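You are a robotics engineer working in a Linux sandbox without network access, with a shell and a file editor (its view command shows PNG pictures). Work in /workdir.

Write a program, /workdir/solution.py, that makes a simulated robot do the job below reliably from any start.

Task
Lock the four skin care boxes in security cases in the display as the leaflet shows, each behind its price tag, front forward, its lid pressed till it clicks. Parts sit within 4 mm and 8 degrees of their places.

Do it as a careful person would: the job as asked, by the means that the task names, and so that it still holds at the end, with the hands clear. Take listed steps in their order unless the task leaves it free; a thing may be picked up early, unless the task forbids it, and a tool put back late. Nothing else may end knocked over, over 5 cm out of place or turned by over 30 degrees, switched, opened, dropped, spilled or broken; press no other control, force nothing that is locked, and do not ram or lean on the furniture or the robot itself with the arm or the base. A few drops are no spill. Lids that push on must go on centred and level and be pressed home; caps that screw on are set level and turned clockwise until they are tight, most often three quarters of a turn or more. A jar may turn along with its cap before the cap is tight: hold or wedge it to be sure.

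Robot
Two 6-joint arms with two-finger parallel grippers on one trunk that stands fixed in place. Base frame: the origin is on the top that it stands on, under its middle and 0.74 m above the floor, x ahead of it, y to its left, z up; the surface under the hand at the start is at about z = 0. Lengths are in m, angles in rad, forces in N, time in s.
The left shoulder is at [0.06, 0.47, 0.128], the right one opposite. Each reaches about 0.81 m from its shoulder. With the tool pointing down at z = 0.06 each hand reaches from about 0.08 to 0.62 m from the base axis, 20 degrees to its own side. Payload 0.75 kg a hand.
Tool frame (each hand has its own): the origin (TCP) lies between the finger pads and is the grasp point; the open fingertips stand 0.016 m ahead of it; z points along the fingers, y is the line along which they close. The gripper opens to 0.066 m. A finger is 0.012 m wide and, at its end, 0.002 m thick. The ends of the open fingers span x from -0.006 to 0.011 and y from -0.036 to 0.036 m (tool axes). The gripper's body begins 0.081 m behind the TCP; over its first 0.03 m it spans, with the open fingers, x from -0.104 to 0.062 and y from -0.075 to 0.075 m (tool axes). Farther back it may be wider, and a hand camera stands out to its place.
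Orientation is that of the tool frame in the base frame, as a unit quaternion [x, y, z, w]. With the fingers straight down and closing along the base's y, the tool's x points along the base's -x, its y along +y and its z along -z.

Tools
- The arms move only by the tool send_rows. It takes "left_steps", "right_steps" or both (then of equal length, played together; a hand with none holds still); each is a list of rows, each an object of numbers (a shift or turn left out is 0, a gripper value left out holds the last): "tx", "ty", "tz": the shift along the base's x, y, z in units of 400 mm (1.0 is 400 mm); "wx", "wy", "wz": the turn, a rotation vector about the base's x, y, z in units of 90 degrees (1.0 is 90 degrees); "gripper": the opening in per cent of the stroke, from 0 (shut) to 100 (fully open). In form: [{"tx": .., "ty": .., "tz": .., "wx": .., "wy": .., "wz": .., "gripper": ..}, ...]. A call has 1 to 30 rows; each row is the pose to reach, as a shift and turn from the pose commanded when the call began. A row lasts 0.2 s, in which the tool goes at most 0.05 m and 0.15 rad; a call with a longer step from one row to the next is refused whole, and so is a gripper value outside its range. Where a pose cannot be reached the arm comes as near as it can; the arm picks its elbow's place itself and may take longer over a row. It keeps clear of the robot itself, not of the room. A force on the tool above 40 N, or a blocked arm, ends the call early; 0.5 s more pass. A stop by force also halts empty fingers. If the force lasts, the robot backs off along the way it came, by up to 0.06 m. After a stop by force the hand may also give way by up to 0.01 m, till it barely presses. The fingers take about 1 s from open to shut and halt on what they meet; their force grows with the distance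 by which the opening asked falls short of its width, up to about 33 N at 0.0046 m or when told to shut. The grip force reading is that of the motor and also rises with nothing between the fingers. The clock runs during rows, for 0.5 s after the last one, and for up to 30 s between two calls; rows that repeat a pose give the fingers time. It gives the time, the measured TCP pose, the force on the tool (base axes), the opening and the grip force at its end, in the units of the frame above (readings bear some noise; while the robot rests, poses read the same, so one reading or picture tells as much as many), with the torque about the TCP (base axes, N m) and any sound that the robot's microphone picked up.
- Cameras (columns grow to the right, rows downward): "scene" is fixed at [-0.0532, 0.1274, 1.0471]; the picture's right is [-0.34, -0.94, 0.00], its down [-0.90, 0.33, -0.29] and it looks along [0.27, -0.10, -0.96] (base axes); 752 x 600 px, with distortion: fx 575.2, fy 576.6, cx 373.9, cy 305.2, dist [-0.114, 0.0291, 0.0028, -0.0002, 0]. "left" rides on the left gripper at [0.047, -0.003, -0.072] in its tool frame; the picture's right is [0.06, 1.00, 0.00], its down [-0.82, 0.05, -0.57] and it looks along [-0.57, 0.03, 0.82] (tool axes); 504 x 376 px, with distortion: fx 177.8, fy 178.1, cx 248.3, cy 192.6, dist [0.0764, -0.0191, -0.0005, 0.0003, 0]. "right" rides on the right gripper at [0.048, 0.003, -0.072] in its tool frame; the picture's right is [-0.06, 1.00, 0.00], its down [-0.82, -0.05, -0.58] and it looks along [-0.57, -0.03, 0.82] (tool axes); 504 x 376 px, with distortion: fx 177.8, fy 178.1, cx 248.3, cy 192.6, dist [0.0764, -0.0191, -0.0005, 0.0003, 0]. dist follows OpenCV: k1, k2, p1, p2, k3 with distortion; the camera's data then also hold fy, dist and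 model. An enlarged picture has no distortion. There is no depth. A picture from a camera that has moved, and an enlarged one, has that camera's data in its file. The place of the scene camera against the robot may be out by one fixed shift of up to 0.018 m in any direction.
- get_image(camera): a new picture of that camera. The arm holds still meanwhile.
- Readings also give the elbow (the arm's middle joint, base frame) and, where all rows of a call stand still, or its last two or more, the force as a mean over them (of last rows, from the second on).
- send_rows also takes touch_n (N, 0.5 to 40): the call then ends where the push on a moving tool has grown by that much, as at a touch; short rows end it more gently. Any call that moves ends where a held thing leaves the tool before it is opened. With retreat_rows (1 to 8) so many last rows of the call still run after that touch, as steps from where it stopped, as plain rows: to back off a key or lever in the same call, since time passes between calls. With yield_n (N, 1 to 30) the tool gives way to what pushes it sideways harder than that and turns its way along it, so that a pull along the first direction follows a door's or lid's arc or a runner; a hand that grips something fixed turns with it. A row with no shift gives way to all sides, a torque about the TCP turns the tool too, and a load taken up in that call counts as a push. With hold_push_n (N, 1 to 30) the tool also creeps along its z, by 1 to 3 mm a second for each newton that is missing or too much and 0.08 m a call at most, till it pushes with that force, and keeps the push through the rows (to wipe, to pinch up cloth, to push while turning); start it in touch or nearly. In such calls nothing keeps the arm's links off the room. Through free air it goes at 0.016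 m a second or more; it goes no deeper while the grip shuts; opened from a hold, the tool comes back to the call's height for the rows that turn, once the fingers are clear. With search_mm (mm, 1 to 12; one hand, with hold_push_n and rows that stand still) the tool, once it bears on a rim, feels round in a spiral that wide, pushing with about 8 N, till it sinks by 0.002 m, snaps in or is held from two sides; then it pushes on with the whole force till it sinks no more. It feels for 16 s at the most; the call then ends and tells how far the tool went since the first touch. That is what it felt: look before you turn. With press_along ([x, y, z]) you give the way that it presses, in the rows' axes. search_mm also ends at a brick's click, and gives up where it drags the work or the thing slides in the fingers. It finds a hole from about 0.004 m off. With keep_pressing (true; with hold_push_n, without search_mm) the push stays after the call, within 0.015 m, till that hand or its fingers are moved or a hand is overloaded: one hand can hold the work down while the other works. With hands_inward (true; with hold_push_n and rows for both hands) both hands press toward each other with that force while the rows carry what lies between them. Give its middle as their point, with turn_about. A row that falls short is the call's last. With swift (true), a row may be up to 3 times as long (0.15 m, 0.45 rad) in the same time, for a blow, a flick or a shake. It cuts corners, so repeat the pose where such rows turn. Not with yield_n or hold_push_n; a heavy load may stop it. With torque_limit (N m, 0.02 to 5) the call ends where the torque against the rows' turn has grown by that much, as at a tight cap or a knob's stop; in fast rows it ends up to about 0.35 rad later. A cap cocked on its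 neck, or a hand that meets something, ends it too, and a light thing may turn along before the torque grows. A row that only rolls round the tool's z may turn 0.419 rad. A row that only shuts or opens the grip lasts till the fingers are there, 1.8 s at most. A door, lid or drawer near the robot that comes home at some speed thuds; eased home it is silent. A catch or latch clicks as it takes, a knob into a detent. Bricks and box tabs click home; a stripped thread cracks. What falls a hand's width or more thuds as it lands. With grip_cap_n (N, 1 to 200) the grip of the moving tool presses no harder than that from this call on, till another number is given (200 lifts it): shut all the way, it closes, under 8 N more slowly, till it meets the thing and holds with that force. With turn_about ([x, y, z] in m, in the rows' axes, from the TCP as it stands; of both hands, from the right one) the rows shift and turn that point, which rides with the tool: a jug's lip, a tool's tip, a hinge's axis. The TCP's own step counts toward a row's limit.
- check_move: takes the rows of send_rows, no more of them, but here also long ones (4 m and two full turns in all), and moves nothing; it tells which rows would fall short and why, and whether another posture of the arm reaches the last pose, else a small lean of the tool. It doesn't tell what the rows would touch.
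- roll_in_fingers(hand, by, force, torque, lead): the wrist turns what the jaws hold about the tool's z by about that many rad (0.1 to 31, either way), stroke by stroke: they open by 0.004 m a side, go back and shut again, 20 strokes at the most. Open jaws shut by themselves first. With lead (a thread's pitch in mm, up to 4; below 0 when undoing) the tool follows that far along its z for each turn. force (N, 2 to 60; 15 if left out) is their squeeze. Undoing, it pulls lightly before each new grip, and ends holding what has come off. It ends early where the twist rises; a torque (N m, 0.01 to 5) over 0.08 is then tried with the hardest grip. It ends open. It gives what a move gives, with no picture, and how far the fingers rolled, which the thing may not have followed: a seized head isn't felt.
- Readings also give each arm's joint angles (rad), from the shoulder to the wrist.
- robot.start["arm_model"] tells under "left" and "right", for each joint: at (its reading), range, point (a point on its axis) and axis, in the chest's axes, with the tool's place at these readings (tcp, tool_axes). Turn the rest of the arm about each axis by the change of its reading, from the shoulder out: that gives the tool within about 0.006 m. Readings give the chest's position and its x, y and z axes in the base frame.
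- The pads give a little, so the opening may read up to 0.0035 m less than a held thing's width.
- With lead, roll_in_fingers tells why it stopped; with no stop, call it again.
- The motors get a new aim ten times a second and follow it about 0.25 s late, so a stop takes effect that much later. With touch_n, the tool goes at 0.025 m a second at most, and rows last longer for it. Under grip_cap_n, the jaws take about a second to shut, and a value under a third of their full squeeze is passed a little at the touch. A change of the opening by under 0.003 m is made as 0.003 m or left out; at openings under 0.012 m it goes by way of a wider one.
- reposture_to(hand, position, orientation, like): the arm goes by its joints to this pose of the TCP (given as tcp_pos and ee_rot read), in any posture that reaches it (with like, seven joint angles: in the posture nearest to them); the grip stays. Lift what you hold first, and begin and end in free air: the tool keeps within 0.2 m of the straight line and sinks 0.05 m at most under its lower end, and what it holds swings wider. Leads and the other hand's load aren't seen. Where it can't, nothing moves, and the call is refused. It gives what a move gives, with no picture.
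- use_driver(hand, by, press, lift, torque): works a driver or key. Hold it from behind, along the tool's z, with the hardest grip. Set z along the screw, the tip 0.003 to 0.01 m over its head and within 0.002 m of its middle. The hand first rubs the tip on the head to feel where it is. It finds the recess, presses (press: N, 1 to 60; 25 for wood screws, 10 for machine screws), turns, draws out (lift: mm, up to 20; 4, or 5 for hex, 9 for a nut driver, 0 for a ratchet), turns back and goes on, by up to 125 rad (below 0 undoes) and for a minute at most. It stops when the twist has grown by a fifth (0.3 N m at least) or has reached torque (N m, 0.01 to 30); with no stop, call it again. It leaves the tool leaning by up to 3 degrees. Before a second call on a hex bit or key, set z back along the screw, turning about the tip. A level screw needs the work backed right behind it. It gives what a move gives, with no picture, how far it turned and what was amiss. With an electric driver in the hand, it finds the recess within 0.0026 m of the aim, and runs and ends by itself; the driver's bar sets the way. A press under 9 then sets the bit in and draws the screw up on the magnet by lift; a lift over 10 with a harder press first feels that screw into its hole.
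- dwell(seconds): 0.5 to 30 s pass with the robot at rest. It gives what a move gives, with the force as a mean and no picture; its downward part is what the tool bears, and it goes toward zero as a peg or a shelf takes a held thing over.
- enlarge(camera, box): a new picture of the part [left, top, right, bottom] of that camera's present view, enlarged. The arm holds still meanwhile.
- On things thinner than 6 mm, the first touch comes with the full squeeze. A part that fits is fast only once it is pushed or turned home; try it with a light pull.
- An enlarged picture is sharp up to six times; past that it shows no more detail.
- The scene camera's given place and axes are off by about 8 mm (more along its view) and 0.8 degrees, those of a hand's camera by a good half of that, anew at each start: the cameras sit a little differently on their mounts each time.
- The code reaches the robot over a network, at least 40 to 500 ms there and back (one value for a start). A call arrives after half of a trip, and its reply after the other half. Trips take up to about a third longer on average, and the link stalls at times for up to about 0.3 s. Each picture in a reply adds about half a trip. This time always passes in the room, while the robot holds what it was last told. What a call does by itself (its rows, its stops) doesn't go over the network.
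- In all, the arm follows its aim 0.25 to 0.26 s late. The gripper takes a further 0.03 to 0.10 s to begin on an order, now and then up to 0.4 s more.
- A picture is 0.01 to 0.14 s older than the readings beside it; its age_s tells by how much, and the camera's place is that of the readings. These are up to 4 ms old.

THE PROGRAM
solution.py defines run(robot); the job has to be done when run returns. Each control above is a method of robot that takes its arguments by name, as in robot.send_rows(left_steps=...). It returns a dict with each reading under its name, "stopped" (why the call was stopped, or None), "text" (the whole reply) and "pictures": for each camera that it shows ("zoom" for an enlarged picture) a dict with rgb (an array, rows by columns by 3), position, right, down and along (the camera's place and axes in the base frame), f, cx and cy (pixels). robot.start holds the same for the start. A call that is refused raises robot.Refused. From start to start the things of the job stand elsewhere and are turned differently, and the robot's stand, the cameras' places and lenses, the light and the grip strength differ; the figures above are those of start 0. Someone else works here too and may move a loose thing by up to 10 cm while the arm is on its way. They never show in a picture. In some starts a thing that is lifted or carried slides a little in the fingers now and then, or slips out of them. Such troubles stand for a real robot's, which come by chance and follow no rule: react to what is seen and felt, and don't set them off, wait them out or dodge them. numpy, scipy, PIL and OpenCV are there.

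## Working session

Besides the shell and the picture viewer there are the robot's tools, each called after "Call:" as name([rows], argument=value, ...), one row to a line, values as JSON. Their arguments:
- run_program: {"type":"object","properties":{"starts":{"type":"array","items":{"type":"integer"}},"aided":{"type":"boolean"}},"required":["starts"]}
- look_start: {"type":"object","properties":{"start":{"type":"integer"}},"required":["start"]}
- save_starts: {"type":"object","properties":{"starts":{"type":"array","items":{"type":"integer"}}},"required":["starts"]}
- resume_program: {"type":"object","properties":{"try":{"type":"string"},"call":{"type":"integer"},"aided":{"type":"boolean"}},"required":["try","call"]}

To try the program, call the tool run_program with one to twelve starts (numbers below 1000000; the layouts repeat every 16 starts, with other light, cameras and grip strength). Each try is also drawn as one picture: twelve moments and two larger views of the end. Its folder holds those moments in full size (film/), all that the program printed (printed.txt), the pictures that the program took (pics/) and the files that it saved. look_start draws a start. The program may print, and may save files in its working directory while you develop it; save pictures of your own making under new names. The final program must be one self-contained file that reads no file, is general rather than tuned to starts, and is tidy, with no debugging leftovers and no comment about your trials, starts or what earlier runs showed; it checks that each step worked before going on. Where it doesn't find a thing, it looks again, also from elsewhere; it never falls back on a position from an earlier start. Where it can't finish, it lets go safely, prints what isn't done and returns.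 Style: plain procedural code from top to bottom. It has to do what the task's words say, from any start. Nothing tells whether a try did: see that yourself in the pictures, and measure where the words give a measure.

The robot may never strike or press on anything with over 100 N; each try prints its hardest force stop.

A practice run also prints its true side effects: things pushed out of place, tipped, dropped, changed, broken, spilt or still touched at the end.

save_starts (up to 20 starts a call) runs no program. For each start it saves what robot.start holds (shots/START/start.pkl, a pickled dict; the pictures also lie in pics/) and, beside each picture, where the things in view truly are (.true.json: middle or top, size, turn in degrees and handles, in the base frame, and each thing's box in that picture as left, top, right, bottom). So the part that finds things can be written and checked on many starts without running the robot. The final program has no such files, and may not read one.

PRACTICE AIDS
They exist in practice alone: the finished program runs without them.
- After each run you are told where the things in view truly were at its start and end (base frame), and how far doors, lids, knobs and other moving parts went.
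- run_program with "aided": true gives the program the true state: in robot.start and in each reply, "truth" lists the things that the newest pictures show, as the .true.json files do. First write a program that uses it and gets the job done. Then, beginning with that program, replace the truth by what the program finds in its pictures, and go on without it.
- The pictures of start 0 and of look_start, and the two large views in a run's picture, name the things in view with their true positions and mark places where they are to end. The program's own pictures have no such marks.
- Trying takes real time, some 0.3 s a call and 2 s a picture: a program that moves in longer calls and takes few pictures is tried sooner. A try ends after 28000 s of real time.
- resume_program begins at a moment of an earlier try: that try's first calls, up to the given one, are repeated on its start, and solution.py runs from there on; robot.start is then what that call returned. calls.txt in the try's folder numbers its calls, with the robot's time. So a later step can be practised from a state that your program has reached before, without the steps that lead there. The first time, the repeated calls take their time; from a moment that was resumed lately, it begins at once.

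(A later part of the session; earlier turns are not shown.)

```bash
cd /workdir && cat src/70_find.py src/90_main.py src/35_motion.py src/30_arm.py
```

```text
# ---------------------------------------------------------------- looking again

HEADINGS = np.arange(8) * np.pi / 4


def visit(job, point, headings, back, height, focus=()):
    """Take the hand that gets there best to where its camera looks at a point from one of these headings."""
    views = [(hand, pose(point * [1, 1, 0] + rot_z(a) @ (back, 0, height), rot_z(a) @ rot_x(np.pi))) for hand in HANDS for a in headings]
    views = [(hand, T) for hand, T in views if room(joints_for(job, hand, T)) > 0.06
             and clearance([T], hand_blocks(STROKE), obstacles(job)) > 0.02 and let_near(job, hand, T, 10 * MM)]
    if not views:
        return None
    hand, T = max(views, key=lambda view: min(room(joints_for(job, *view)), 0.5) - 0.1 * job[view[0]]["parked"])
    park(job, other_hand(hand))
    travel(job, hand, T, STROKE, height)
    for thing in filter(confirmed, focus) if look(job, hand, focus) else ():
        read(job[hand]["picture"], job[hand]["eye"]["pose"], thing, on_table(job))
    return hand


def go_round(job, thing):
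    """Look at a thing from its sides till its print or its knob tells which way round it is."""
    T, kind = thing["pose"], thing["kind"]
    axes = [2] if "lid" in kind else [1, 0] if SIZE[kind][0] == SIZE[kind][1] else [1]
    sides = [bearing(sign * T[:3, i]) for i in axes for sign in (-1, 1)]
    for (turn, height), side in itertools.product(((0, 0.15), (0.6, 0.15), (-0.6, 0.15), (0, 0.2)), sides):
        if unread(thing) and not thing.get("missed"):
            visit(job, thing["pose"][:3, 3], [side + turn], 0.1, height, [thing])
    if thing.get("missed") or unread(thing) and thing.get("failures", 0) < 2:
        raise Trouble("it is not seen which way round the %s is" % kind)


def absent(job):
    """The kinds of the things whose place isn't known, one entry a thing."""
    there = [thing["kind"] for thing in job["things"] if not thing.get("lost")]
    return [kind for kind in COUNT if kind != "leaflet" for _ in range(COUNT[kind] - there.count(kind))]


def uncovered(job):
    """The parts that lie loose or uppermost in their slot."""
    return [thing for thing in parts_among(on_table(job)) if thing.get("slot") is None or in_slot(job, thing["slot"])[-1] is thing]


def lose(job, thing):
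    """A thing is not where it was thought to be.  What was under it in its slot has to be looked at again."""
    slot = thing.get("slot")
    thing.update(lost=True, missed=False, slot=None, tumbled=thing.get("tumbled") or slot is not None)
    for other in in_slot(job, slot)[-1:]:
        other["missed"] = True


def take_in(job, thing, found):
    """Enter where a thing was found.  One that has fallen truly into its place may stay there."""
    lose(job, thing)
    before, kind, T = dict(thing), thing["kind"], found["pose"]
    tumbled = not upright(T) or "case" not in kind and (before["tumbled"] or "lid" in kind)
    thing.update(pose=T, cov=found["cov"] + resting(1, 1), lost=False, read=False, views=[], tumbled=tumbled)
    for slot in seats_for(job, kind) if "pose" in before and "display" not in absent(job) else ():
        goal = goal_pose(job, kind, slot)
        d = offset(turned_like(T, goal, kind), goal)
        if "case" in kind:
            seated = norm(d[:2]) < 2.5 * MM and abs(d[2]) < 4 * MM and norm(d[3:]) < 3 * DEG
        elif kind in BOXES:
            seated = kind in parts_of(slot) and before.get("read") and norm(offset(before["pose"], goal)[3:]) < 25 * DEG
        else:
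            seated = before.get("clicked")
        if seated and norm(d[:2]) < 4 * MM and abs(d[2]) < 7 * MM and norm(d[3:]) < 7 * DEG:
            thing.update(pose=goal, slot=slot, read=True, tumbled=False)
            in_slot(job, slot)[-2:][0]["missed"] = False


def check_in_scene(job, picture, thing):
    """See whether the scene camera shows a thing where it is thought to be; where that isn't plain, enlarge."""
    others, outline = on_table(without(job, thing)), silhouettes(picture, job["scene"]["pose"], [thing], 0)
    _, (new,) = fit([picture], job["scene"], [dict(thing, cov=resting(1, 1.5))], (2, 2), others)
    if (new["support"] < 0.8 or thing.get("missed")) and (outline & robot_cover(job, picture)).sum() < 0.3 * outline.sum():
        zoom = enlarged(job, picture, thing["pose"][:3, 3])
        _, (new,) = fit([zoom], job["scene"], [dict(thing, cov=thing["cov"] + resting(3, 4))], (10, 7, 4, 3, 2), others)
        if new["seen"] > 20:
            thing["missed"] = new["support"] < (0.45 if over_display(job, thing["pose"][:3, 3]) else 0.65)
        if new["seen"] > 20 and not thing["missed"] and thing.get("slot") is None:
            thing.update(pose=new["pose"], cov=new["cov"] + resting(1.5, 1))


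def examine(job, thing, fits):
    """Have a hand camera look at the likeliest fit from the far side, and rate all the fits anew."""
    before, point = dict(thing), fits[0]["pose"][:3, 3]
    away, height = bearing(point - job["scene"]["pose"][:3, 3]), max(0.16, point[2] + 0.11)
    try:
        thing.update(pose=fits[0]["pose"], lost=False, missed=True, slot=None)
        hand = visit(job, point, away + HEADINGS[:5] - np.pi / 2, 0.08, height) or visit(job, point, HEADINGS, 0.02, height + 0.04)
        if hand:
            fits = [cross_checked(without(job, thing), job[hand]["picture"], job[hand]["eye"], guess) for guess in fits]
            park(job, hand)
    finally:
        thing.update(pose=before["pose"], lost=before.get("lost"), missed=before.get("missed"), slot=before.get("slot"))
    return sorted(fits, key=lambda found: -found["merit"])


def find_again(job, picture, thing):
    """Search the scene camera's picture for a thing, and make sure of it from a second side."""
    fits = fits_in_scene(without(job, thing), picture, thing["kind"], 0.8 if thing.get("failures", 0) < 3 else 2)
    fits = examine(job, thing, fits) if fits else []
    if fits and fits[0]["merit"] > 0.55:
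        take_in(job, thing, fits[0])
        read(fits[0]["zoom"], job["scene"]["pose"], thing, on_table(job))


def survey(job):
    """Check the things in the scene camera's picture, and search it for those that are no longer where they were."""
    for hand in HANDS:
        park(job, hand)
    picture = picture_of(job, "scene")
    for thing in uncovered(job):
        check_in_scene(job, picture, thing)
    for thing in sorted(job["things"], key=lambda thing: not thing.get("lost")):
        if thing.get("missed") and not thing.get("lost"):
            check_in_scene(job, picture, thing)
        if thing.get("missed") and not thing.get("clicked") or thing.get("lost"):
            find_again(job, picture, thing)


def check_by_hand(job):
    """Have a hand camera look at the things that are in doubt.  True if they are all there."""
    doubted = [thing for thing in on_table(job) if thing.get("missed")]
    for thing in doubted:
        hand = visit(job, thing["pose"][:3, 3], HEADINGS, 0.02, 0.19, [thing])
        thing["missed"] = False
        if not (hand and confirmed(thing)) if thing.get("slot") is None else hand and thing["seen"] > 15 and thing["support"] < 0.35:
            lose(job, thing)
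    return not any(thing.get("lost") for thing in doubted)


def hunt(job):
    """Search with the hand cameras for what the scene camera doesn't show, first where it was last.  Each find is looked at again."""
    places = [thing["pose"][:3, 3] for thing in job["things"] if thing.get("lost")]
    places += [np.array([x, y * side, 0]) for side in (1, -1) for x, y in ((0.32, 0.1), (0.42, 0.28), (0.26, 0.34), (0.25, 0.5), (0.14, 0.15))]
    for headings, point in itertools.product((HEADINGS[::2], HEADINGS[1::2]), places):
        hand = visit(job, point, headings, 0.02, 0.19) if absent(job) else None
        fallen = any(thing.get("lost") and thing.get("tumbled") for thing in job["things"])
        for found in search(job[hand]["picture"], job[hand]["eye"], absent(job), on_table(job), 0.65, fallen) if hand else ():
            if found["seen"] > 17:
                lost = [thing for thing in job["things"] if thing.get("lost") and thing["kind"] == found["kind"]]
                thing = lost[0] if lost else dict(kind=found["kind"])
                job["things"] += [] if lost else [thing]
                take_in(job, thing, found)
                thing["missed"] = True
        check_by_hand(job)


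# ---------------------------------------------------------------- the job

MOST_FAILURES = 8


def begin(robot):
    """Clear the scene camera's view, find the things and calibrate the hands."""
    job = dict(robot=robot, reply=robot.start, things=[])
    for hand in HANDS:
        job[hand] = dict(errors=np.zeros(len(ERROR_SIZE)), doubt=np.diag(ERROR_SIZE ** 2), looked_at=np.zeros(6),
                         load=None, opening=STROKE, lag_up=LAG_UP.copy(), lag_down=LAG_DOWN.copy(), parked=True, failed=[],
                         command=reading(job, hand), berth=best_berth(hand, prepare(robot.start["pictures"]["scene"])))
        try:
            reposture(job, hand, berths(hand)[0])
            reposture(job, hand, job[hand]["berth"])
        except robot.Refused:
            job[hand]["parked"] = False
    first_survey(job)
    for hand in HANDS:
        at_start, picture = dict(job, reply=robot.start), prepare(robot.start["pictures"][hand])
        given = inverse(reading(at_start, hand)) @ picture["given"]
        mounts = [camera_mount(picture, given)]
        if mounts[0][0] < 0.8:
            mounts.append(camera_mount(picture_of(job, hand), given))
        job[hand]["mount"] = max(mounts, key=lambda mount: mount[0])[1]
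        look(at_start, hand, picture=picture)
    return job


def next_pairs(job):
    """The parts to move next, each with a slot that lacks it: a held one, a fallen one, else those of the first step that isn't finished."""
    loose = [thing for thing in parts_among(on_table(job)) if thing.get("slot") is None and thing.get("failures", 0) < MOST_FAILURES]
    strays = [thing for thing in loose if thing.get("tumbled") and thing.get("failures", 0) < 4]
    for thing in [thing for thing in job["things"] if thing.get("held")] + [thing for thing in strays if not upright(thing["pose"])]:
        return [(thing, slot) for slot in range(len(POCKETS)) if thing["kind"] in lacking(job, slot)]
    pairs = [(thing, slot) for slot in range(len(POCKETS)) for thing in loose if lacking(job, slot)[:1] == [thing["kind"]]]
    pairs = [(thing, slot) for thing, slot in pairs if len(in_slot(job, slot)) == min(len(in_slot(job, other)) for _, other in pairs)]
    return [pair for pair in pairs if among(pair[0], strays)] or pairs


def recover(job):
    """After a step that failed: rise clear and find out what the hands hold.  True if they are empty."""
    for hand in HANDS:
        arm, load = job[hand], job[hand]["load"]
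        if load and not grasping(job, hand, arm["width"]):
            load.update(pose=tool_now(job, hand) @ inverse(arm["grip"]), held=False, lost=True, tumbled=True)
            arm["load"] = load = None
        if not arm["parked"]:
            if not load:
                set_opening(job, hand, max(job["reply"][hand + "_width"], arm["opening"]))
            now = tool_now(job, hand)
            glide(job, hand, shifted(now, UP * max(0.01 * (now[2, 3] < 0.2), 0.16 - now[2, 3])))
        if load:
            arm["setbacks"] += 1
            if not arm["synced"]:
                reposture(job, hand, reading(job, hand))
            look(job, hand)
            if arm["setbacks"] < 3:
                return False
            set_aside(job, hand)
    return True


def look_over(job):
    """Make sure where all the things are."""
    for _ in range(3 * ("display" not in absent(job))):
        survey(job)
        if check_by_hand(job):
            break
    hunt(job)


def work(job):
    """Move part after part.  After any trouble, set down what is held and look everything over; so also at the end."""
    robot, troubled, checked = job["robot"], bool(absent(job)), False
    for _ in range(70):
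        thing = None
        try:
            if (troubled or any(other.get("missed") for other in on_table(job))) and recover(job):
                look_over(job)
                troubled = False
            pairs = [] if "display" in absent(job) else next_pairs(job)
            if not pairs and checked:
                return
            checked = not pairs
            troubled = troubled or checked
            for thing, _ in pairs:
                if unread(thing) and not thing.get("held"):
                    go_round(job, thing)
            if pairs:
                thing = pairs[0][0]
                plan = plan_move(job, pairs)
                thing = plan["thing"]
                if not thing.get("held"):
                    pick(job, plan)
                    lift(job, plan["hand"])
                put(job, plan)
                thing["failures"] = thing.get("failures", 0) + (not plan.get("helps", True))
        except (Trouble, robot.Refused):
            troubled = True
            if thing:
                thing["failures"] = thing.get("failures", 0) + 1


def run(robot):
    job = begin(robot)
    work(job)
    for hand in HANDS:
        try:
            if job[hand]["load"]:
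                set_aside(job, hand)
            park(job, hand)
        except (Trouble, robot.Refused) as trouble:
            print("Not done: the %s hand is not clear (%s)." % (hand, trouble))
    for slot, (_, _, box) in enumerate(POCKETS):
        for kind in lacking(job, slot):
            print("Not done: the %s is not in its place behind the %s tag." % (kind, box))
    if not any(lacking(job, slot) for slot in range(len(POCKETS))):
        print("All four boxes are locked in their cases.")


# ---------------------------------------------------------------- moving by the readings

LAG_UP = np.array([3.0, -2.0, 1.0, 3.0, 5.0, 3.0]) / 1000
LAG_DOWN = np.array([-3.0, -36.0, -15.0, -3.0, -4.0, -3.0]) / 1000


def reading(job, hand):
    return pose(job["reply"][hand + "_tcp_pos"], Rotation.from_quat(job["reply"][hand + "_ee_rot"]).as_matrix())


def reposture(job, hand, T):
    """Go to a pose in free air, a long swing by stages; the pose commanded is then known exactly."""
    start, end, side = joint_angles(hand, reading(job, hand)), joint_angles(hand, T), -np.sign(SHOULDER[hand][1])
    job[hand]["synced"] = False
    for q in np.linspace(start, end, int(abs(end[0] - start[0]) / 1.2) + 2)[1:]:
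        T = tool_pose(hand, q)
        job["reply"] = job["robot"].reposture_to(hand=hand, position=T[:3, 3].tolist(),
                                                 orientation=Rotation.from_matrix(T[:3, :3]).as_quat().tolist(),
                                                 like=np.insert(q * [side, 1, 1, side, 1, side], 2, 0).tolist())
        job[hand]["command"] = T
    job[hand]["synced"] = True


def rows_to(start, poses):
    """Rows from a commanded pose through these poses; past half a turn, they keep turning the same way."""
    steps = [offset(T, start) for T in poses]
    for before, step in zip(steps, steps[1:]):
        step[3:] -= 2 * np.pi * unit(step[3:]) * (norm(step[3:] - before[3:]) > np.pi)
    return [dict(zip(("tx", "ty", "tz", "wx", "wy", "wz"), (step / np.repeat([0.4, np.pi / 2], 3)).tolist())) for step in steps]


def send(job, hand, commands, opening=None):
    """Play commanded poses, with more rows between those that lie too far apart."""
    arm = job[hand]
    poses = []
    for T in commands:
        last = poses[-1] if poses else arm["command"]
        d = offset(T, last)
        n = int(max(norm(d[:3]) / 0.049, norm(d[3:]) / 0.148)) + 1
        poses += [nudged(last, d * (i + 1) / n) for i in range(n)]
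    while poses:
        batch = list(itertools.takewhile(lambda T: norm(offset(T, arm["command"])[3:]) < 2.9, poses[:30]))
        rows = rows_to(arm["command"], batch)
        if opening is not None:
            for row in rows:
                row["gripper"] = float(np.clip(100 * opening / STROKE, 0, 100))
        reply = job["reply"] = job["robot"].send_rows(**{hand + "_steps": rows})
        arm["command"], poses = batch[-1], poses[len(batch):]
        if arm["load"] and any(sound in str(reply.get("heard")) for sound in ("snap", "click")):
            arm["load"]["clicked"] = True
        if "out of reach" in reply["text"]:
            arm["failed"].append(true_tool(hand, joint_angles(hand, batch[-1]), arm["errors"]))
        if reply["stopped"] or "out of reach" in reply["text"]:
            for side in HANDS if reply["stopped"] else [hand]:
                job[side].update(command=reading(job, side), synced=False)
            raise Trouble("the %s arm fell short: %s" % (hand, reply["stopped"] or "out of reach"))


def lag_scale(hand, q):
    """The shoulder's friction grows with the load of the outstretched arm."""
    return np.array([1, max(norm((links(hand, q)[1] - SHOULDER[hand])[:2]), 0.12) / 0.43, 1, 1, 1, 1])


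def follow(job, hand, path, opening=None):
    """Take the joints along a path, each commanded ahead by its friction lag, and learn that lag anew."""
    arm = job[hand]
    first = last = joint_angles(hand, reading(job, hand))
    ahead = (joint_angles(hand, arm["command"]) - first) / lag_scale(hand, first)
    way, commands = np.zeros(6), []
    for q in path:
        going = np.abs(q - last) > 0.0012
        way = np.where(going, np.sign(q - last), way)
        last = np.where(going, q, last)
        lag = np.where(way > 0, arm["lag_up"], np.where(way < 0, arm["lag_down"], ahead))
        commands.append(tool_pose(hand, np.clip(q + lag * lag_scale(hand, q), JOINT_LOW - 0.1, JOINT_HIGH + 0.015)))
    send(job, hand, commands + commands[-1:], opening)
    now = joint_angles(hand, reading(job, hand))
    behind = (joint_angles(hand, arm["command"]) - now) / lag_scale(hand, now)
    if arm["synced"] and np.abs(now - path[-1]).max() < 0.02:
        arm["lag_up"] += 0.5 * (way > 0) * np.clip(behind - arm["lag_up"], -0.006, 0.006)
        arm["lag_down"] += 0.5 * (way < 0) * np.clip(behind - arm["lag_down"], -0.006, 0.006)


def timed(hand, corners, speed):
    """Joint angles, one set a row, along a line of joint angles; it starts and ends slowly."""
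    poses = [tool_pose(hand, q) for q in corners]
    steps = [offset(b, a) for a, b in zip(poses, poses[1:])]
    marks = np.r_[0, np.cumsum([max(norm(d[:3]) / (0.2 * speed), norm(d[3:]) / 0.13, 1e-6) for d in steps])]
    pace = np.ones(int(marks[-1] + 1.9))
    pace[0] *= 0.7
    pace[-1] *= 0.35
    at = np.cumsum(pace) / pace.sum() * marks[-1]
    return np.array([np.interp(at, marks, column) for column in np.transpose(corners)]).T


# ---------------------------------------------------------------- arm geometry

UPPER_ARM, ELBOW_OFFSET, FOREARM, HAND_LENGTH = np.hypot(0.3, 0.06), np.arctan2(0.06, 0.3), 0.3, 0.1997
JOINT_LOW = np.array([-2.9, -1.7, 0.3, -1.6, 0.15, -3.02])
JOINT_HIGH = np.array([2.9, 1.2, 3.05, 1.6, 2.18, 3.02])


def links(hand, q):
    """Elbow, wrist, tool pose and joint axes at these joint angles."""
    waist = rot_z(q[0])
    fore = waist @ rot_y(q[1] + q[2])
    rolled = fore @ rot_z(q[3])
    R = rolled @ rot_y(q[4]) @ rot_z(q[5])
    elbow = SHOULDER[hand] + UPPER_ARM * (waist @ rot_y(q[1] + ELBOW_OFFSET))[:, 2]
    wrist = elbow + FOREARM * fore[:, 2]
    axes = np.array([UP, waist[:, 1], waist[:, 1], fore[:, 2], rolled[:, 1], R[:, 2]])
    return elbow, wrist, pose(wrist + HAND_LENGTH * R[:, 2], R), axes


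def tool_pose(hand, q):
    return links(hand, q)[2]


def joint_angles(hand, T):
    """Joint angles for a tool pose; beyond reach, those of the stretched arm."""
    w = T[:3, 3] - HAND_LENGTH * T[:3, 2] - SHOULDER[hand]
    c = np.clip((w @ w - UPPER_ARM ** 2 - FOREARM ** 2) / (2 * UPPER_ARM * FOREARM), -1, 0.975)
    bend, swing = np.arccos(c), bearing(w)
    lean = np.arctan2(np.hypot(w[0], w[1]), w[2]) - np.arctan2(FOREARM * np.sin(bend), UPPER_ARM + FOREARM * c)
    M = (rot_z(swing) @ rot_y(lean + bend)).T @ T[:3, :3]
    return np.array([swing, lean - ELBOW_OFFSET, bend + ELBOW_OFFSET, np.arctan2(M[1, 2], M[0, 2]),
                     np.arccos(np.clip(M[2, 2], -1, 1)), np.arctan2(M[2, 1], -M[2, 0])])


def joint_room(q):
    """The least distance of any joint from its limit."""
    return min((q - JOINT_LOW).min(), (JOINT_HIGH - q).min())


def jacobian(hand, q):
    elbow, wrist, T, axes = links(hand, q)
    pivots = np.array([SHOULDER[hand], SHOULDER[hand], elbow, wrist, wrist, wrist])
    return np.c_[np.cross(axes, T[:3, 3] - pivots), axes].T


def lever(arm_vector):
    """How a nudge of a frame moves a frame that is fixed to it at this distance."""
    A = np.eye(6)
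    A[:3, 3:] = np.cross(arm_vector, np.eye(3))
    return A
```

```bash
cd /workdir && cat src/50_plan.py
```

```text
# ---------------------------------------------------------------- keeping clear

# Blocks round a finger (y counted from its pad) and round the gripper's body: from and to along x, y, z in mm.
FINGER_BLOCKS = (((-8, 13), (0, 8), (0, 17)), ((-15, 16), (0, 15), (-18, 0)),
                 ((-21, 20), (0, 23), (-36, -18)), ((-28, 30), (0, 42), (-81, -36)))
BODY_BLOCKS = (((-104, 62), (-75, 75), (-111, -81)), ((-110, 62), (-75, 75), (-240, -111)))
# The table, the robot's post and the arms' feet.
FIXED = [(pose((0.3, 0, -0.05)), (3, 3, 0.1)), (pose((0, 0, 0.4)), (0.045, 0.045, 0.8)), (pose((0, 0, 0.03)), (0.1, 0.1, 0.06))] + [
    (pose(SHOULDER[hand] * [1, 1, 0]), size) for hand in HANDS for size in ((0.11, 0.11, 0.26), (0.155, 0.145, 0.2), (0.17, 0.17, 0.012))]
# The round room that each foot takes up for whatever is carried past it.
FOOT_ROOM = [(pose(SHOULDER[hand] * [1, 1, 0], rot_z(a)), (0.222, 0.092, 0.19)) for hand in HANDS for a in np.arange(4) * np.pi / 4]


def hand_blocks(opening):
    spans = [np.array(block) * MM for block in BODY_BLOCKS]
    spans += [(np.array(block) * MM + [[0], [opening / 2], [0]]) * [[1], [side], [1]] for block in FINGER_BLOCKS for side in (-1, 1)]
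    return [(pose(span.mean(axis=1)), np.ptp(span, axis=1)) for span in spans]


def bounds(things):
    return [(thing["pose"], SIZE[thing["kind"]]) for thing in things]


def obstacles(job, but=()):
    return FIXED + bounds(thing for thing in on_table(job) if not among(thing, but))


def clearance(poses, moving, fixed, most=0.03):
    """The least gap, up to a limit, between blocks that ride on these poses and fixed blocks."""
    A = (np.asarray(poses)[:, None] @ np.array([T for T, _ in moving])).reshape(-1, 4, 4)
    a = np.tile([size for _, size in moving], (len(poses), 1)) / 2
    B, b = np.array([T for T, _ in fixed]), np.array([size for _, size in fixed]) / 2
    apart = np.einsum("nmi,mij->nmj", A[:, None, :3, 3] - B[:, :3, 3], B[:, :3, :3])
    i, j = np.nonzero(norm(np.maximum(np.abs(apart) - b, 0)) < norm(a)[:, None] + most)
    if not len(i):
        return most
    u, v = A[i, :3, :3].transpose(0, 2, 1), B[j, :3, :3].transpose(0, 2, 1)
    axes = np.concatenate([u, v, np.cross(u[:, :, None], v[:, None]).reshape(-1, 9, 3)], axis=1)
    axes = unit(axes) * (norm(axes) > 1e-3)[..., None]
    gaps = (np.abs(np.einsum("nki,ni->nk", axes, A[i, :3, 3] - B[j, :3, 3]))
            - np.einsum("nkl,nl->nk", np.abs(axes @ u.transpose(0, 2, 1)), a[i])
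            - np.einsum("nkl,nl->nk", np.abs(axes @ v.transpose(0, 2, 1)), b[j]))
    return min(most, np.where(norm(axes) > 0.5, gaps, -1).max(axis=1).min())


def straight(job, hand, start, end):
    """Joint angles along a straight line between true poses of the tool."""
    d = offset(end, start)
    count = int(max(norm(d[:3]) / 0.015, norm(d[3:]) / 0.08)) + 2
    return np.array([joints_for(job, hand, nudged(start, d * share)) for share in np.linspace(0, 1, count)])


def room(q):
    """How far a posture keeps from the joints' limits and from the stretched arm."""
    return min(joint_room(q), q[2] - 0.5)


def swerved(job, hand, line, by):
    """A line of joint angles whose middle keeps so much farther from the post."""
    poses = [true_tool(hand, q, job[hand]["errors"]) for q in line]
    bulges = by * np.sin(np.linspace(0, np.pi, len(line)))
    return np.array([joints_for(job, hand, shifted(T, bulge * unit(T[:3, 3] * [1, 1, 0]))) for T, bulge in zip(poses, bulges)])


def route(job, hand, start, end, moving, fixed, lowest=0.0):
    """Legs of joint angles from one true pose to another: up, across and down, as low as is clear.  None if there is no way."""
    errors, fixed = job[hand]["errors"], fixed + FOOT_ROOM
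    ends = min(clearance([start, end], moving, fixed), 0.005) - MM
    wanted = min(0.015 + 2 * doubt_at(job, hand, joints_for(job, hand, end)) + 0.15 * norm(start[:2, 3] - end[:2, 3]), 0.03)
    best, widest = None, 0.005
    for swerve, height in itertools.product((0, 0.07), np.arange(max(lowest, min(start[2, 3], end[2, 3])), 0.4, 0.012)):
        if widest > (0.014 if swerve else wanted):
            break
        above = [shifted(T, UP * max(0, height - T[2, 3])) for T in (start, end)]
        up, down = straight(job, hand, start, above[0]), straight(job, hand, above[1], end)
        across = np.linspace(up[-1], down[0], int(np.abs(up[-1] - down[0]).max() / 0.035) + 2)
        across = swerved(job, hand, across, swerve) if swerve else across
        gap = clearance([true_tool(hand, q, errors) for q in across], moving, fixed)
        if gap > widest and min(map(joint_room, np.r_[up, across, down])) > -0.02 and all(
                clearance([true_tool(hand, q, errors) for q in leg], moving, fixed) >= ends for leg in (up, down)):
            best, widest = [leg for leg in (up, across, down) if np.abs(leg[0] - leg[-1]).max() > 0.002], gap + MM
    return best


# ---------------------------------------------------------------- choosing a grip

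GRIP_DEPTH = {"tall case": 21 * MM, "wide case": 16 * MM, "tall lid": 16 * MM, "wide lid": 16 * MM}
LID_OVERLAP = 8 * MM
# The turns that lay a thing on each of its six sides.
SIDES = (np.eye(3), rot_x(np.pi / 2), rot_x(-np.pi / 2), rot_y(np.pi / 2), rot_y(-np.pi / 2), rot_x(np.pi))


def display_of(job):
    return next(thing for thing in job["things"] if thing["kind"] == "display")


def goal_pose(job, kind, slot):
    """Where a part belongs."""
    x, form, _ = POCKETS[slot]
    foot = POCKET_FLOOR + (BOX_FOOT if kind in BOXES else SIZE[form + " case"][2] - LID_OVERLAP if "lid" in kind else 0)
    return display_of(job)["pose"] @ pose((x, 0, foot + SIZE[kind][2] / 2 - SIZE["display"][2] / 2))


def entry_depth(kind, slot):
    """How far above its place a part's foot is level with the top of what it goes into or over."""
    case, box = SIZE[POCKETS[slot][1] + " case"][2], SIZE[POCKETS[slot][2]][2]
    if kind in BOXES:
        return case - BOX_FOOT
    return SIZE["display"][2] - POCKET_FLOOR if "case" in kind else box + BOX_FOOT - case + LID_OVERLAP


def up_axis(T):
    """The axis of a frame that points upward most nearly."""
    axes = np.r_[np.eye(3), -np.eye(3)]
    return axes[np.argmax(axes @ T[2, :3])]


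def grips(thing, shallow):
    """Tool poses in a thing's frame by which it can be taken as it rests, with its width there: deep, shallow or by the fingertips."""
    kind, size, up = thing["kind"], SIZE[thing["kind"]], up_axis(thing["pose"])
    for y in np.r_[np.eye(3), -np.eye(3)]:
        by_rim = y[2] and kind not in BOXES
        if y @ up == 0 and abs(y @ size) < 0.058 and not (by_rim and turns_to_go(kind, up) < 2):
            depth = (5 * MM if by_rim else GRIP_DEPTH.get(kind, 14 * MM), 3 * MM, -4.5 * MM)[shallow]
            anchor = up * (abs(up @ size) / 2 - depth)
            for tilt in range(-54, 55, 9) if depth > 0 else [0]:
                R = np.c_[np.cross(up, y), y, -up] @ rot_y(tilt * DEG)
                yield pose(anchor - R @ PAD, R), abs(y @ size)


def turns_to_go(kind, up):
    """How many quarter turns between the fingers bring a thing upright that has this axis up."""
    return 0 if up[2] > 0 else 2 if up[2] < 0 or up[1] and SIZE[kind][0] > 0.058 else 1


def reach_cost(job, hand, T, rise, moving, fixed):
    """What it costs to have the tool at a pose and straight above it; infinite where it can't be."""
    lean = np.arccos(min(1, -T[2, 2]))
    if abs(T[2, 1]) > 0.6 or lean > 58 * DEG:
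        return np.inf
    least = min(room(joints_for(job, hand, shifted(T, UP * h))) for h in (0, rise))
    if least < 0.06:
        return np.inf
    gap = clearance([shifted(T, UP * h) for h in np.linspace(0, rise, 4)], moving, fixed[1:], 0.015)
    if min(gap - 2 * MM, clearance([T], moving[:10], fixed[:1]) - 3 * MM) < 0:
        return np.inf
    tried = sum(norm(d[:2]) < 0.02 and norm(d[3:]) < 13 * DEG for d in (offset(T, other) for other in job[hand]["failed"]))
    return (lean / (30 * DEG)) ** 1.5 + 3 * max(0, 0.3 - least) + (0.015 - gap) / 0.006 + 3 * tried


def hover_rise(thing, T):
    """How far the tool rises from a grip till its fingertips stand well clear of the thing."""
    return thing["pose"][2, 3] + np.abs(thing["pose"][2, :3]) @ SIZE[thing["kind"]] / 2 + 0.04 - T[2, 3]


def let_near(job, hand, T, margin):
    """Whether the robot lets a hand come down to a pose, with this margin; close to the arm's foot it has a say of its own."""
    foot = SHOULDER[hand] * [1, 1, 0]
    if clearance([T], hand_blocks(STROKE), [(pose(foot), (0.18, 0.17, 0.2))]) > 0.025:
        return True
    nearer = shifted(T, unit(foot - T[:3, 3] * [1, 1, 0]) * margin)
    path = list(np.linspace(joints_now(job, hand), joints_for(job, hand, shifted(T, UP * 0.2)), 8)[1:])
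    path += [joints_for(job, hand, shifted(nearer, UP * height)) for height in (0.06, 0.04, 0.02, 0)]
    rows = rows_to(job[hand]["command"], [tool_pose(hand, q) for q in path])
    verdict = job["robot"].check_move(**{hand + "_steps": rows})["text"]
    return "body" not in verdict and "no clear posture" not in verdict


def pick_options(job, thing):
    """The ways of taking a thing, by its very top if need be; for one in a hand, the way it is held."""
    for hand in HANDS:
        if job[hand]["load"] is thing:
            return [dict(hand=hand, grip=job[hand]["grip"], width=job[hand]["width"], cost=0.0, thing=thing)]
    fixed, options = obstacles(job, [thing]), []
    for shallow in range(3 if thing.get("tumbled") or thing.get("failures") else 1):
        for hand, (grip, width) in itertools.product(HANDS if not options else (), grips(thing, shallow)):
            T = thing["pose"] @ grip
            cost = reach_cost(job, hand, T, hover_rise(thing, T), hand_blocks(min(STROKE, width + 0.02)) + hand_blocks(width)[2:4], fixed)
            if cost < np.inf and not let_near(job, hand, T, 10 * MM):
                cost += 2.5 if let_near(job, hand, T, MM) else np.inf
            if cost < np.inf:
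                options.append(dict(hand=hand, grip=grip, width=width, cost=cost + 3 * shallow, thing=thing))
    return options


def most_lean(kind, slot):
    """How far the tool may lean when it sets a thing down.  A lid is pressed, so the tool must stand straight over it."""
    return (58 if slot is None else 14 if "lid" in kind else 40) * DEG


def with_goals(job, options, goals, rise, fixed, lean):
    """Those ways of taking a thing that can also set it at one of the goals, the cheapest first."""
    plans = []
    for option, goal in itertools.product(options, goals):
        T = goal @ option["grip"]
        if -T[2, 2] > np.cos(lean):
            cost = reach_cost(job, option["hand"], T, rise, hand_blocks(min(STROKE, option["width"] + 0.012)), fixed)
            if cost < np.inf:
                plans.append(dict(option, goal=goal, cost=option["cost"] + cost))
    return sorted(plans, key=lambda plan: plan["cost"])


def in_slot(job, slot):
    """The parts that have been set into a slot: case, box, lid."""
    parts = [thing for thing in job["things"] if slot is not None and thing.get("slot") == slot]
    return sorted(parts, key=lambda thing: parts_of(slot).index(thing["kind"]))


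def parts_of(slot):
    _, form, box = POCKETS[slot]
    return [form + " case", box, form + " lid"]


def lacking(job, slot):
    return parts_of(slot)[len(in_slot(job, slot)):]


def seats_for(job, kind):
    """The slots that wait for a part of this size."""
    return [slot for slot in range(len(POCKETS)) for part in lacking(job, slot)[:1] if np.array_equal(SIZE[part], SIZE[kind])]


def in_the_way(job, thing, slot):
    """The loose parts that lie where a thing has to pass into its slot."""
    kind = thing["kind"]
    way = [shifted(goal_pose(job, kind, slot), UP * h) for h in np.linspace(0, entry_depth(kind, slot) + 0.015, 4)]
    return [other for other in parts_among(on_table(without(job, thing)))
            if other.get("slot") is None and clearance(way, [(pose(), SIZE[kind])], bounds([other])) < MM]


def direct_plans(job, thing, slot, options):
    """Ways to bring a thing to its slot, held near its top."""
    kind = thing["kind"]
    if unread(thing) or in_the_way(job, thing, slot):
        return []
    options = [option for option in options if place(option["grip"], PAD)[2] > SIZE[kind][2] / 2 - 23.5 * MM]
    goals = [goal_pose(job, kind, slot) @ S for S in ([pose()] if kind in BOXES else symmetries(kind))]
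    fixed = obstacles(job, [thing] + in_slot(job, slot))
    plans = with_goals(job, options, goals, entry_depth(kind, slot) + 0.02, fixed, most_lean(kind, slot))
    for plan in plans:
        blind = max(0, (plan["goal"] @ plan["grip"])[2, 0])
        plan.update(slot=slot, cost=plan["cost"] + 7 * blind)
    return plans


def free_spots(job, thing):
    """Places on the table with room for a thing and for the fingers round it."""
    spots = TABLE[30:140:5, 30:-30:5].reshape(-1, 3)
    free = np.full(len(spots), 0.05)
    for T, size in obstacles(job, [thing])[1:]:
        local = (spots + UP * 0.005 - T[:3, 3]) @ T[:3, :3]
        free = np.minimum(free, norm(np.maximum(np.abs(local) - np.array(size) / 2, 0)) - norm(SIZE[thing["kind"]][:2]) / 2)
    return spots[free > 0.015], free[free > 0.015]


def onward_cost(job, kind, T, slot):
    """What the next move costs for a thing at this pose: to its slot, or a quarter turn nearer to upright."""
    thing = dict(kind=kind, pose=T, read=True)
    options = pick_options(job, thing)
    if upright(T):
        return min([plan["cost"] for plan in direct_plans(job, thing, slot, options)] + [np.inf])
    better = [R for R in SIDES if turns_to_go(kind, up_axis(R)) < turns_to_go(kind, up_axis(T))]
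    return min([option["cost"] for option in options for R in better if -R[2] @ option["grip"][:3, 2] > np.cos(50 * DEG)] + [np.inf])


def detour_plans(job, thing, slot, options):
    """Ways to set a thing down on the table, as near to upright as can be, where it is better to take."""
    if not options:
        return []
    kind, (spots, free) = thing["kind"], free_spots(job, thing)
    near = SHOULDER[min(HANDS, key=lambda hand: norm(SHOULDER[hand] - goal_pose(job, kind, slot)[:3, 3]))]
    able = SHOULDER[min(options, key=lambda option: option["cost"])["hand"]]
    plans, fixed = [], obstacles(job, [thing])
    for turns in range(3):
        stretch = sum(np.maximum(0, np.abs(norm(spots - shoulder) - 0.38) - 0.1) for shoulder in ([able] if turns else [near, able]))
        chosen, sides = [], [R for R in SIDES if turns_to_go(kind, up_axis(R)) == turns]
        for spot in spots[np.argsort(stretch - 0.7 * free + 0.1 * norm(spots - thing["pose"][:3, 3]))]:
            if len(chosen) < 7 and all(norm(spot - other) > 0.05 for other in chosen):
                chosen.append(spot)
        for spot, turn in itertools.product(chosen if not plans else [], np.arange(0, 360, 45) * DEG):
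            goals = [pose(spot + UP * half_height(kind, R), rot_z(turn) @ R) for R in sides]
            plans += with_goals(job, options, goals, 0.02, fixed, most_lean(kind, None))[:1]
    rated_plans = []
    for plan in sorted(plans, key=lambda plan: plan["cost"]):
        if sum(plan["helps"] for plan in rated_plans) < 12:
            onward = onward_cost(without(job, thing), kind, plan["goal"], slot)
            rated_plans.append(dict(plan, slot=None, cost=plan["cost"] + 2 + min(onward, 12), helps=onward < np.inf))
    return rated_plans


def carrying(thing, grip, width):
    return hand_blocks(width) + [(inverse(grip), SIZE[thing["kind"]])]


def workable(job, plan):
    """Whether there is a way from the grip to the goal."""
    thing, grip = plan["thing"], plan["grip"]
    rise = 0.015 + (0 if plan["slot"] is None else entry_depth(thing["kind"], plan["slot"]))
    return route(job, plan["hand"], shifted(thing["pose"] @ grip, UP * 0.01), shifted(plan["goal"] @ grip, UP * rise),
                 carrying(thing, grip, plan["width"]), obstacles(job, [thing])) is not None


def slot_for(kind):
    return next(slot for slot in range(len(POCKETS)) if kind in parts_of(slot))


def preference(job, plan):
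    """Cheap plans first; among like ones, the hand that is out and the low parts, which tall ones would hem in."""
    tall = plan["slot"] is not None and POCKETS[plan["slot"]][1] == "tall"
    return plan["cost"] + 0.3 * job[plan["hand"]]["parked"] + 2.8 * tall + plan["thing"].get("failures", 0)


def best_of(job, plans, limit=np.inf):
    ranked = sorted((plan for plan in plans if plan["cost"] < limit), key=lambda plan: preference(job, plan))
    return next((plan for plan in ranked[:12] if workable(job, plan)), None)


def clearing_plan(job, stuck, slot):
    """A way to set aside a part that keeps a thing from being taken or from its slot."""
    places = np.array([stuck["pose"][:2, 3], goal_pose(job, stuck["kind"], slot)[:2, 3]])
    movable = [other for other in uncovered(job) if other is not stuck and (other.get("slot") is None or "case" in other["kind"])]
    if stuck.get("held") or not pick_options(dict(job, things=[thing for thing in job["things"] if not among(thing, movable)]), stuck):
        return None
    stuck["failures"] = stuck.get("failures", 0) + 1
    movable.sort(key=lambda other: (not pick_options(without(job, other), stuck), norm(places - other["pose"][:2, 3]).min()))
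    plans = (best_of(job, detour_plans(job, other, slot_for(other["kind"]), pick_options(job, other))) for other in movable[:4])
    return next(filter(None, plans), None)


def plan_move(job, pairs):
    """The best way to bring one of these things to its slot; else to a better place on the table; else to clear a neighbour away."""
    options = {id(thing): pick_options(job, thing) for thing, _ in pairs}
    due = [(thing, slot) for thing, slot in pairs if lacking(job, slot)[0] == thing["kind"] and not thing.get("held")]
    plans = [plan for thing, slot in due for plan in direct_plans(job, thing, slot, options[id(thing)])]
    plan = best_of(job, plans, 3.3) or best_of(job, plans + [
        plan for thing, slot in pairs for plan in detour_plans(job, thing, slot, options[id(thing)])
        if plan["helps"] or thing.get("held") or thing.get("tumbled")]) or clearing_plan(job, *pairs[0])
    if not plan:
        raise Trouble("no way to move the " + pairs[0][0]["kind"])
    return plan
```

```bash
cd /workdir && cat dev/q8.py dev/q9.py dev/q10.py dev/harness.py dev/x_inj.py dev/x_long.py
```

```text
exec(open('/workdir/dev/lib.py').read())
import os
rows=[]
for r in sorted(glob.glob('runs/0[3-9]*')):
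    if not os.path.exists(r+'/looks'): continue
    fs=sorted(glob.glob(r+'/looks/*.pkl')); prev=None; done=set()
    log=open(r+'/log.txt').read().split('\n')
    want=[]
    for i,l in enumerate(log):
        if l.startswith('  L') and ('*tl' in l or '*wl' in l) and 'goal[' in l:
            z=float(l.split('goal[')[1].split('|')[0].split()[2]); xy=norm(np.array([float(v) for v in l.split('goal[')[1].split('|')[0].split()[:2]]))
            pick=[p for p in log[:i] if p.startswith('PICK')]
            if pick and 'slot' in pick[-1] and 11<z<22 and xy<3: want.append((int(l[3:6]),len(pick),int(pick[-1].split('slot ')[1][0])))
    first={}
    for k,p,slot in want: first.setdefault(p,(k,slot))
    for k,slot in first.values():
        try:
            truth=pickle.load(open(r+'/looks/%03d.pkl'%k,'rb'))[4]; hand=pickle.load(open(r+'/looks/%03d.pkl'%k,'rb'))[1]
            job=pickle.loads(pickle.load(open(r+'/looks/%03d.pkl'%(k+1),'rb'))[0])
        except Exception: continue
        lid=job[hand]['load']
        if not truth or not lid: continue
        parts=in_slot(job,slot); 
        if len(parts)<2: continue
        def tr(t):
            u=[np.array(u['centre']) for u in truth if kind_of(u['name'])==t['kind'] and norm(np.array(u['centre'])-t['pose'][:3,3])<0.012]
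            return u[0] if u else np.full(3,np.nan)
        D=display_of(job); nom=goal_pose(job,parts[0]['kind'],slot)[:3,3]
        tD=np.array([min((0.165,0.215,0.265),key=lambda v:abs(v-D['pose'][0,3])),min((-0.04,0.01,0.06),key=lambda v:abs(v-D['pose'][1,3])),0])
        tn=tD-[0,POCKETS[slot][0],0]
        T=lid['pose']@job[hand]['grip']
        rows.append((r,slot,hand,np.degrees(np.arctan2(T[1,0],T[0,0])),*[(v[:2]/MM) for v in (parts[0]['pose'][:3,3]-nom,tr(parts[0])-tn,parts[1]['pose'][:3,3]-nom,tr(parts[1])-tn,lid['pose'][:3,3]-nom,tr(lid)-tn)]))
pickle.dump(rows,open('/tmp/lids.pkl','wb'))
import pickle,numpy as np
np.set_printoptions(precision=2,suppress=True,linewidth=170)
rows=pickle.load(open('/tmp/lids.pkl','rb'))
def st(a): return '%s±%s'%(np.nanmean(a,0),np.nanstd(a,0))
for slot in range(4):
  for yaw in (0,90,180,-90):
    R=[r for r in rows if r[1]==slot and abs((r[3]-yaw+180)%360-180)<45]
    if len(R)<3: continue
    ec,tc,eb,tb,el,tl=[np.array([r[i] for r in R]) for i in range(4,10)]
    print(slot,yaw,len(R),'case est',st(ec),'true',st(tc),'err',st(ec-tc),'| lid err',st(el-tl),'| lid-case err',st((el-ec)-(tl-tc)),'| box true',st(tb-tc),'box err',st(eb-tb))
exec(open('/workdir/dev/lib.py').read())
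r,slot,last='runs/'+sys.argv[1],int(sys.argv[2]),int(sys.argv[3]); prev=None
for k in range(3,last+2):
    st,hand,P,focus,truth=pickle.load(open(r+'/looks/%03d.pkl'%k,'rb')); job=pickle.loads(st)
    parts=in_slot(job,slot)
    if parts and prev:
        c=parts[0]; nom=goal_pose(job,c['kind'],slot)[:3,3]; v=np.round((c['pose'][:3,3]-nom)[:2]/MM,1)
        u=[u['centre'][:2] for u in prev[1] or [] if 'case' in u['name'] and norm(np.array(u['centre'])-nom)<0.01]
        if c['seen']>5: print(k-1,prev[0][0],v,'sd',np.sqrt(np.diag(c['cov'])[:2])/MM,'seen %.0f sup %.2f'%(c['seen'],c['support']),'true',u,'eye',np.round((job[prev[0]]['eye']['pose'][:3,3]-nom)*1000),len(parts), 'nom',nom[:2])
    prev=(hand,truth)


# ================= development harness
import pickle, time, traceback, os, sys
np.set_printoptions(precision=3,suppress=True,linewidth=170)
_LOG=open('log.txt','w'); _N=[0]; _JOB=[None]
def log(*a): print(*a,file=_LOG); _LOG.flush()
def fmt(d): return '['+' '.join('%5.1f'%v for v in d[:3]/MM)+' |'+' '.join('%5.2f'%v for v in d[3:]/DEG)+']'
def _draw(picture,camera,things,scale=2,gain=1.3):
    im=np.clip(picture['rgb']*gain,0,255).astype(np.uint8)[:,:,::-1].copy()
    im[picture['free']==0]=im[picture['free']==0]//2+np.array([60,0,0],np.uint8)
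    im=cv2.resize(im,None,fx=scale,fy=scale,interpolation=cv2.INTER_CUBIC)
    for t in things:
        e=visible_edges(picture,camera,t,things)
        if len(e['uv'])==0: continue
        d,tr=edge_points(picture,e,2)
        for u,dd,w in zip(e['uv'],d,tr):
            cv2.circle(im,tuple(np.rint(((u+0.5)*scale-0.5)*16).astype(int)),18,(0,255,0) if w>0.3 and abs(dd)<1.2 else (0,0,255),-1,cv2.LINE_AA,4)
    return im
LIMIT=globals().get('LIMIT',700); SEED=globals().get('SEED',0); INJECT=globals().get('INJECT',0); MOST_DROPS=globals().get('MOST_DROPS',3)
class _Rec:
    def __init__(s,r): s._r=r; s.start=r.start; s.Refused=r.Refused; s.n=0; s.moves=[]; s.truth=None; s.asked=0; s.drop=None; s.rng=np.random.default_rng(int(sum(p['rgb'][::7,::7].sum() for k,p in r.start.get('pictures',{}).items() if k=='scene'))+SEED); s.drops=0
    def __getattr__(s,name):
        def call(**kw):
            s.n+=1
            s.asked+=name=='check_move'
            if s.n-s.asked>LIMIT or s.asked>1500: raise RuntimeError('call limit')
            dropping=None
            if s.drop and name=='send_rows' and s.drop['hand']+'_steps' in kw and len(kw[s.drop['hand']+'_steps'])>1:
                key=s.drop['hand']+'_steps'; rows=kw[key]
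                if s.drop['rows']<len(rows) or s.drop.get('force'):
                    k=min(s.drop['rows'],len(rows)-1); kw={key:rows[:k]+[dict(x,gripper=min(100,100*(s.drop['width']+0.004)/STROKE)) for x in (rows[k:]+rows[-1:]*2)[:3]]}
                    dropping=key; s.drop=None; s.drops+=1; log('  INJECT drop in row',k,'of',len(rows))
                else: s.drop['rows']-=len(rows)
            try:
                r=getattr(s._r,name)(**kw)
                if dropping: s.n+=1; r=dict(s._r.send_rows(**{dropping:[dict(gripper=0)]}),stopped='injected: the held thing left the tool')
            except s.Refused as e: log('  REFUSED',name,str(e)[:200]); raise
            if 'clock' in r and 'left_tcp_pos' in r:
                s.clock=r['clock']; s.moves.append((s.n,name,kw,{k:v for k,v in r.items() if k not in('pictures','truth')}))
                extra=[l for l in r['text'].split('\n') if l.split(':')[0] not in r or 'heard' in l or 'out of reach' in l]
                if r.get('stopped') or extra: log('   #%d t=%.0f'%(s.n,r['clock']),name,'STOPPED' if r.get('stopped') else '',r.get('stopped') or '',' / '.join(extra)[:400])
            if r.get('truth'): s.truth=r['truth']
            s.last=r
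            return r
        return call
def _wrap(name,before=None,after=None):
    f=globals()[name]
    def g(*a,**k):
        c=before(*a,**k) if before else None
        r=f(*a,**k)
        if after: after(c,r,*a,**k)
        return r
    globals()[name]=g
def _state(job): return {k:({a:b for a,b in v.items() if a!='picture'} if k in HANDS else v) for k,v in job.items() if k not in('robot','reply','bare')}|dict(reply={k:v for k,v in job['reply'].items() if k!='pictures'})
def _look0(job,hand,focus=(),picture=None,**k):
    _JOB[0]=job; return job[hand]['errors'],pickle.dumps(_state(job)),job[hand].get('grip'),time.process_time()
def _look1(c,ok,job,hand,focus=(),picture=None,**k):
    _N[0]+=1; arm=job[hand]; R=job['robot']; os.makedirs('looks',exist_ok=True)
    things=on_table(job)+([arm['load']] if arm['load'] else [])
    s='  L%03d #%d t=%.0f %s %s %.1fs arm%s'%(_N[0],R.n,job['reply']['clock'],hand[0],'ok' if ok else 'FAIL',time.process_time()-c[3],fmt(offset(tool_now(job,hand),true_tool(hand,joints_now(job,hand),c[0]))))
    if arm['load']:
        s+=' inhand'+fmt(offset(inverse(arm['grip']),inverse(c[2])))
        if _GOAL: s+=' goal'+fmt(offset(arm['load']['pose'],seat_of(job,_GOAL[0])))
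    s+=' '+' '.join('%s%s:%.2f/%.0f'%('*' if t.get('held') else '',''.join(w[0] for w in t['kind'].split()),t['support'],t['seen']) for t in things if t.get('seen',0)>3)
    log(s)
    cv2.imwrite('looks/%03d.jpg'%_N[0],_draw(arm['picture'],arm['eye']['pose'],things))
    P=arm['picture']; pickle.dump((c[1],hand,dict({k:P[k] for k in('free','f','centre','given','barrel')},rgb=P['rgb'].astype(np.float16)),[[i for i,t in enumerate(job['things']) if t is f][0] for f in focus],getattr(R,'truth',None)),open('looks/%03d.pkl'%_N[0],'wb'))
_wrap('look',_look0,_look1)
_GOAL=[]
def _pick0(job,plan,*a,**k):
    _GOAL[:]=[]; t=plan['thing']; R=job['robot']
    log('PICK #%d t=%.0f'%(R.n,job['reply']['clock']),t['kind'],t['pose'][:3,3],plan['hand'],'tilt %.0f cost %.1f'%(np.degrees(np.arcsin((t['pose']@plan['grip'])[2,0])),plan['cost']),'DETOUR %s'%plan['goal'][:3,3] if plan['slot'] is None else 'slot %d'%plan['slot'],'read' if t.get('read') else '')
    pickle.dump(_state(job),open('state_%03d.pkl'%R.n,'wb'))
def _pick1(c,r,job,plan,*a,**k):
    R=job['robot']; log('  gripped %.1f force %.0f'%(job['reply'][plan['hand']+'_width']/MM,job['reply'][plan['hand']+'_grip_force']))
    if plan.get('drop') or R.rng.random()<INJECT and R.drops<MOST_DROPS:
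        R.drop=dict(hand=plan['hand'],width=plan['width'],rows=int(R.rng.integers(2,6) if R.rng.random()<0.35 else R.rng.integers(5,26)),force=plan.get('drop')==2)
_wrap('pick',_pick0,_pick1)
_wrap('let_go',lambda job,*a,**k: setattr(job['robot'],'drop',None))
def _put0(job,plan): _GOAL[:]=[plan]
def _put1(c,r,job,plan): log('  PUT slot',plan['slot'],fmt(offset(plan['thing']['pose'],plan['goal'])))
_wrap('put',_put0,_put1)
def _press1(c,r,job,hand):
    out=[]
    for n,name,kw,r in job['robot'].moves:
        if n>c:
            W=rot_z(joint_angles(hand,reading(dict(reply=r),hand))[0]); out.append('%s%s'%(np.round(np.array(r[hand+'_force'])@W).astype(int),'*'*('heard' in r)))
    log('  PRESS',*out)
_wrap('press',lambda job,hand: job['robot'].n,_press1)
def _things(job): return ' '.join('%s%s(%.0f,%.0f,%.0f)%s'%(''.join(w[0] for w in t['kind'].split()),'' if upright(t['pose']) else '~',*(t['pose'][:3,3]/MM),''.join('!'+k for k in('lost','missed') if t.get(k))) for t in job['things'] if t['kind'] not in('leaflet',))
def _survey0(job):
    _JOB[0]=job; pickle.dump(_state(job),open('survey_%03d.pkl'%job['robot'].n,'wb')); return time.process_time()
_wrap('survey',_survey0,lambda c,r,job: log('SURVEY #%d %.1fs'%(job['robot'].n,time.process_time()-c),_things(job),absent(job)))
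_wrap('first_survey',None,lambda c,r,job: log('FIRST',_things(job),absent(job)))
_wrap('visit',lambda job,point,h,*a,**k: log('VISIT #%d'%job['robot'].n,point))
_NAMES={'tall case':'tall security case','wide case':'wide security case','tall lid':'tall lock lid','wide lid':'wide lock lid'}
def _err(R,f):
    same=[u for u in R.truth or [] if u['name']==_NAMES.get(f['kind'],f['kind']+' box')]
    u=min(same,key=lambda u:norm(f['pose'][:3,3]-u['centre']),default=None)
    return '' if u is None else 'err%s/%s'%(np.round((f['pose'][:3,3]-u['centre'])/MM).astype(int),u.get('tilt',0))
def _f(R,f): return 'm%.2f z%.0f t%.0f%s %s'%(f['merit'],f['pose'][2,3]/MM,np.degrees(np.arccos(np.clip(f['pose'][2,2],-1,1))),'a'*bool(f.get('aslant')),_err(R,f))
_wrap('take_in',None,lambda c,r,job,t,f: log('  FOUND',f['kind'],f['pose'][:3,3],_f(job['robot'],f),'slot',t['slot']))
_K=[0]
def _crop(P,cam,things,c,s):
    uv,dp=project(P,cam,c); r=int(0.075*P['f']/dp*s)
    return cv2.resize(cv2.getRectSubPix(_draw(P,cam,things,s,1.4),(2*r,2*r),tuple(map(float,uv*s))),(300,300),interpolation=cv2.INTER_AREA)
def _fits1(c,fits,job,picture,kind,enough):
    R=job['robot']; _K[0]+=1; os.makedirs('finds',exist_ok=True)
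    log('  FITS%d %s %.0fs'%(_K[0],kind,time.process_time()-c),' | '.join(_f(R,f) for f in fits[:3]))
    cv2.imwrite('finds/%02d_scene.jpg'%_K[0],np.where(unexplained(job,picture)[...,None]>0,np.uint8([255,0,255]),np.clip(picture['rgb']*1.3,0,255).astype(np.uint8)[:,:,::-1]))
    if fits: cv2.imwrite('finds/%02d_fit.jpg'%_K[0],_crop(fits[0]['zoom'],job['scene']['pose'],fits[:1]+on_table(job),fits[0]['pose'][:3,3],1))
_wrap('fits_in_scene',lambda *a: time.process_time(),_fits1)
def _cross1(c,f,job,picture,camera,guess):
    c=f['merit']; log('    cross',_f(job['robot'],guess),'->',_f(job['robot'],f))
    if c>_K[-1]*(len(_K)>1): cv2.imwrite('finds/%02d_hand.jpg'%_K[0],_crop(picture,camera['pose'],[f]+on_table(job),f['pose'][:3,3],3)); _K[1:]=[c]
_wrap('cross_checked',None,_cross1)
_wrap('examine',lambda *a: _K.__delitem__(slice(1,None)))
_wrap('present_grip',lambda p,arm: time.process_time(),lambda c,r,p,arm: log('  SLID %.1fs'%(time.process_time()-c),fmt(offset(inverse(r),inverse(arm['grip'])))) if r is not arm['grip'] else None)
_wrap('plan_move',lambda *a: time.process_time(),lambda c,r,*a: log('  planned in %.1fs'%(time.process_time()-c)) if time.process_time()-c>4 else None)
_T=Trouble.__init__
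_TR=[]
def _trouble(s,*a): log('  TROUBLE',*a); _TR.append(str(a[0])[:60]); _T(s,*a)
Trouble.__init__=_trouble
_run=run
def run(robot):
    R=_Rec(robot)
    try: _run(R)
    except Exception: tb='\n'.join(l[:150] for l in traceback.format_exc().split('\n') if l.strip(' ^~')); print('CRASH',tb[-300:]); log(tb)
    print(len(_TR),'troubles',_TR[:4])
    pickle.dump(R.moves,open('moves.pkl','wb'))
    if _JOB[0]: pickle.dump(_state(_JOB[0]),open('state_end.pkl','wb'))


INJECT=0.17; MOST_DROPS=2; LIMIT=1000
LIMIT=900
```

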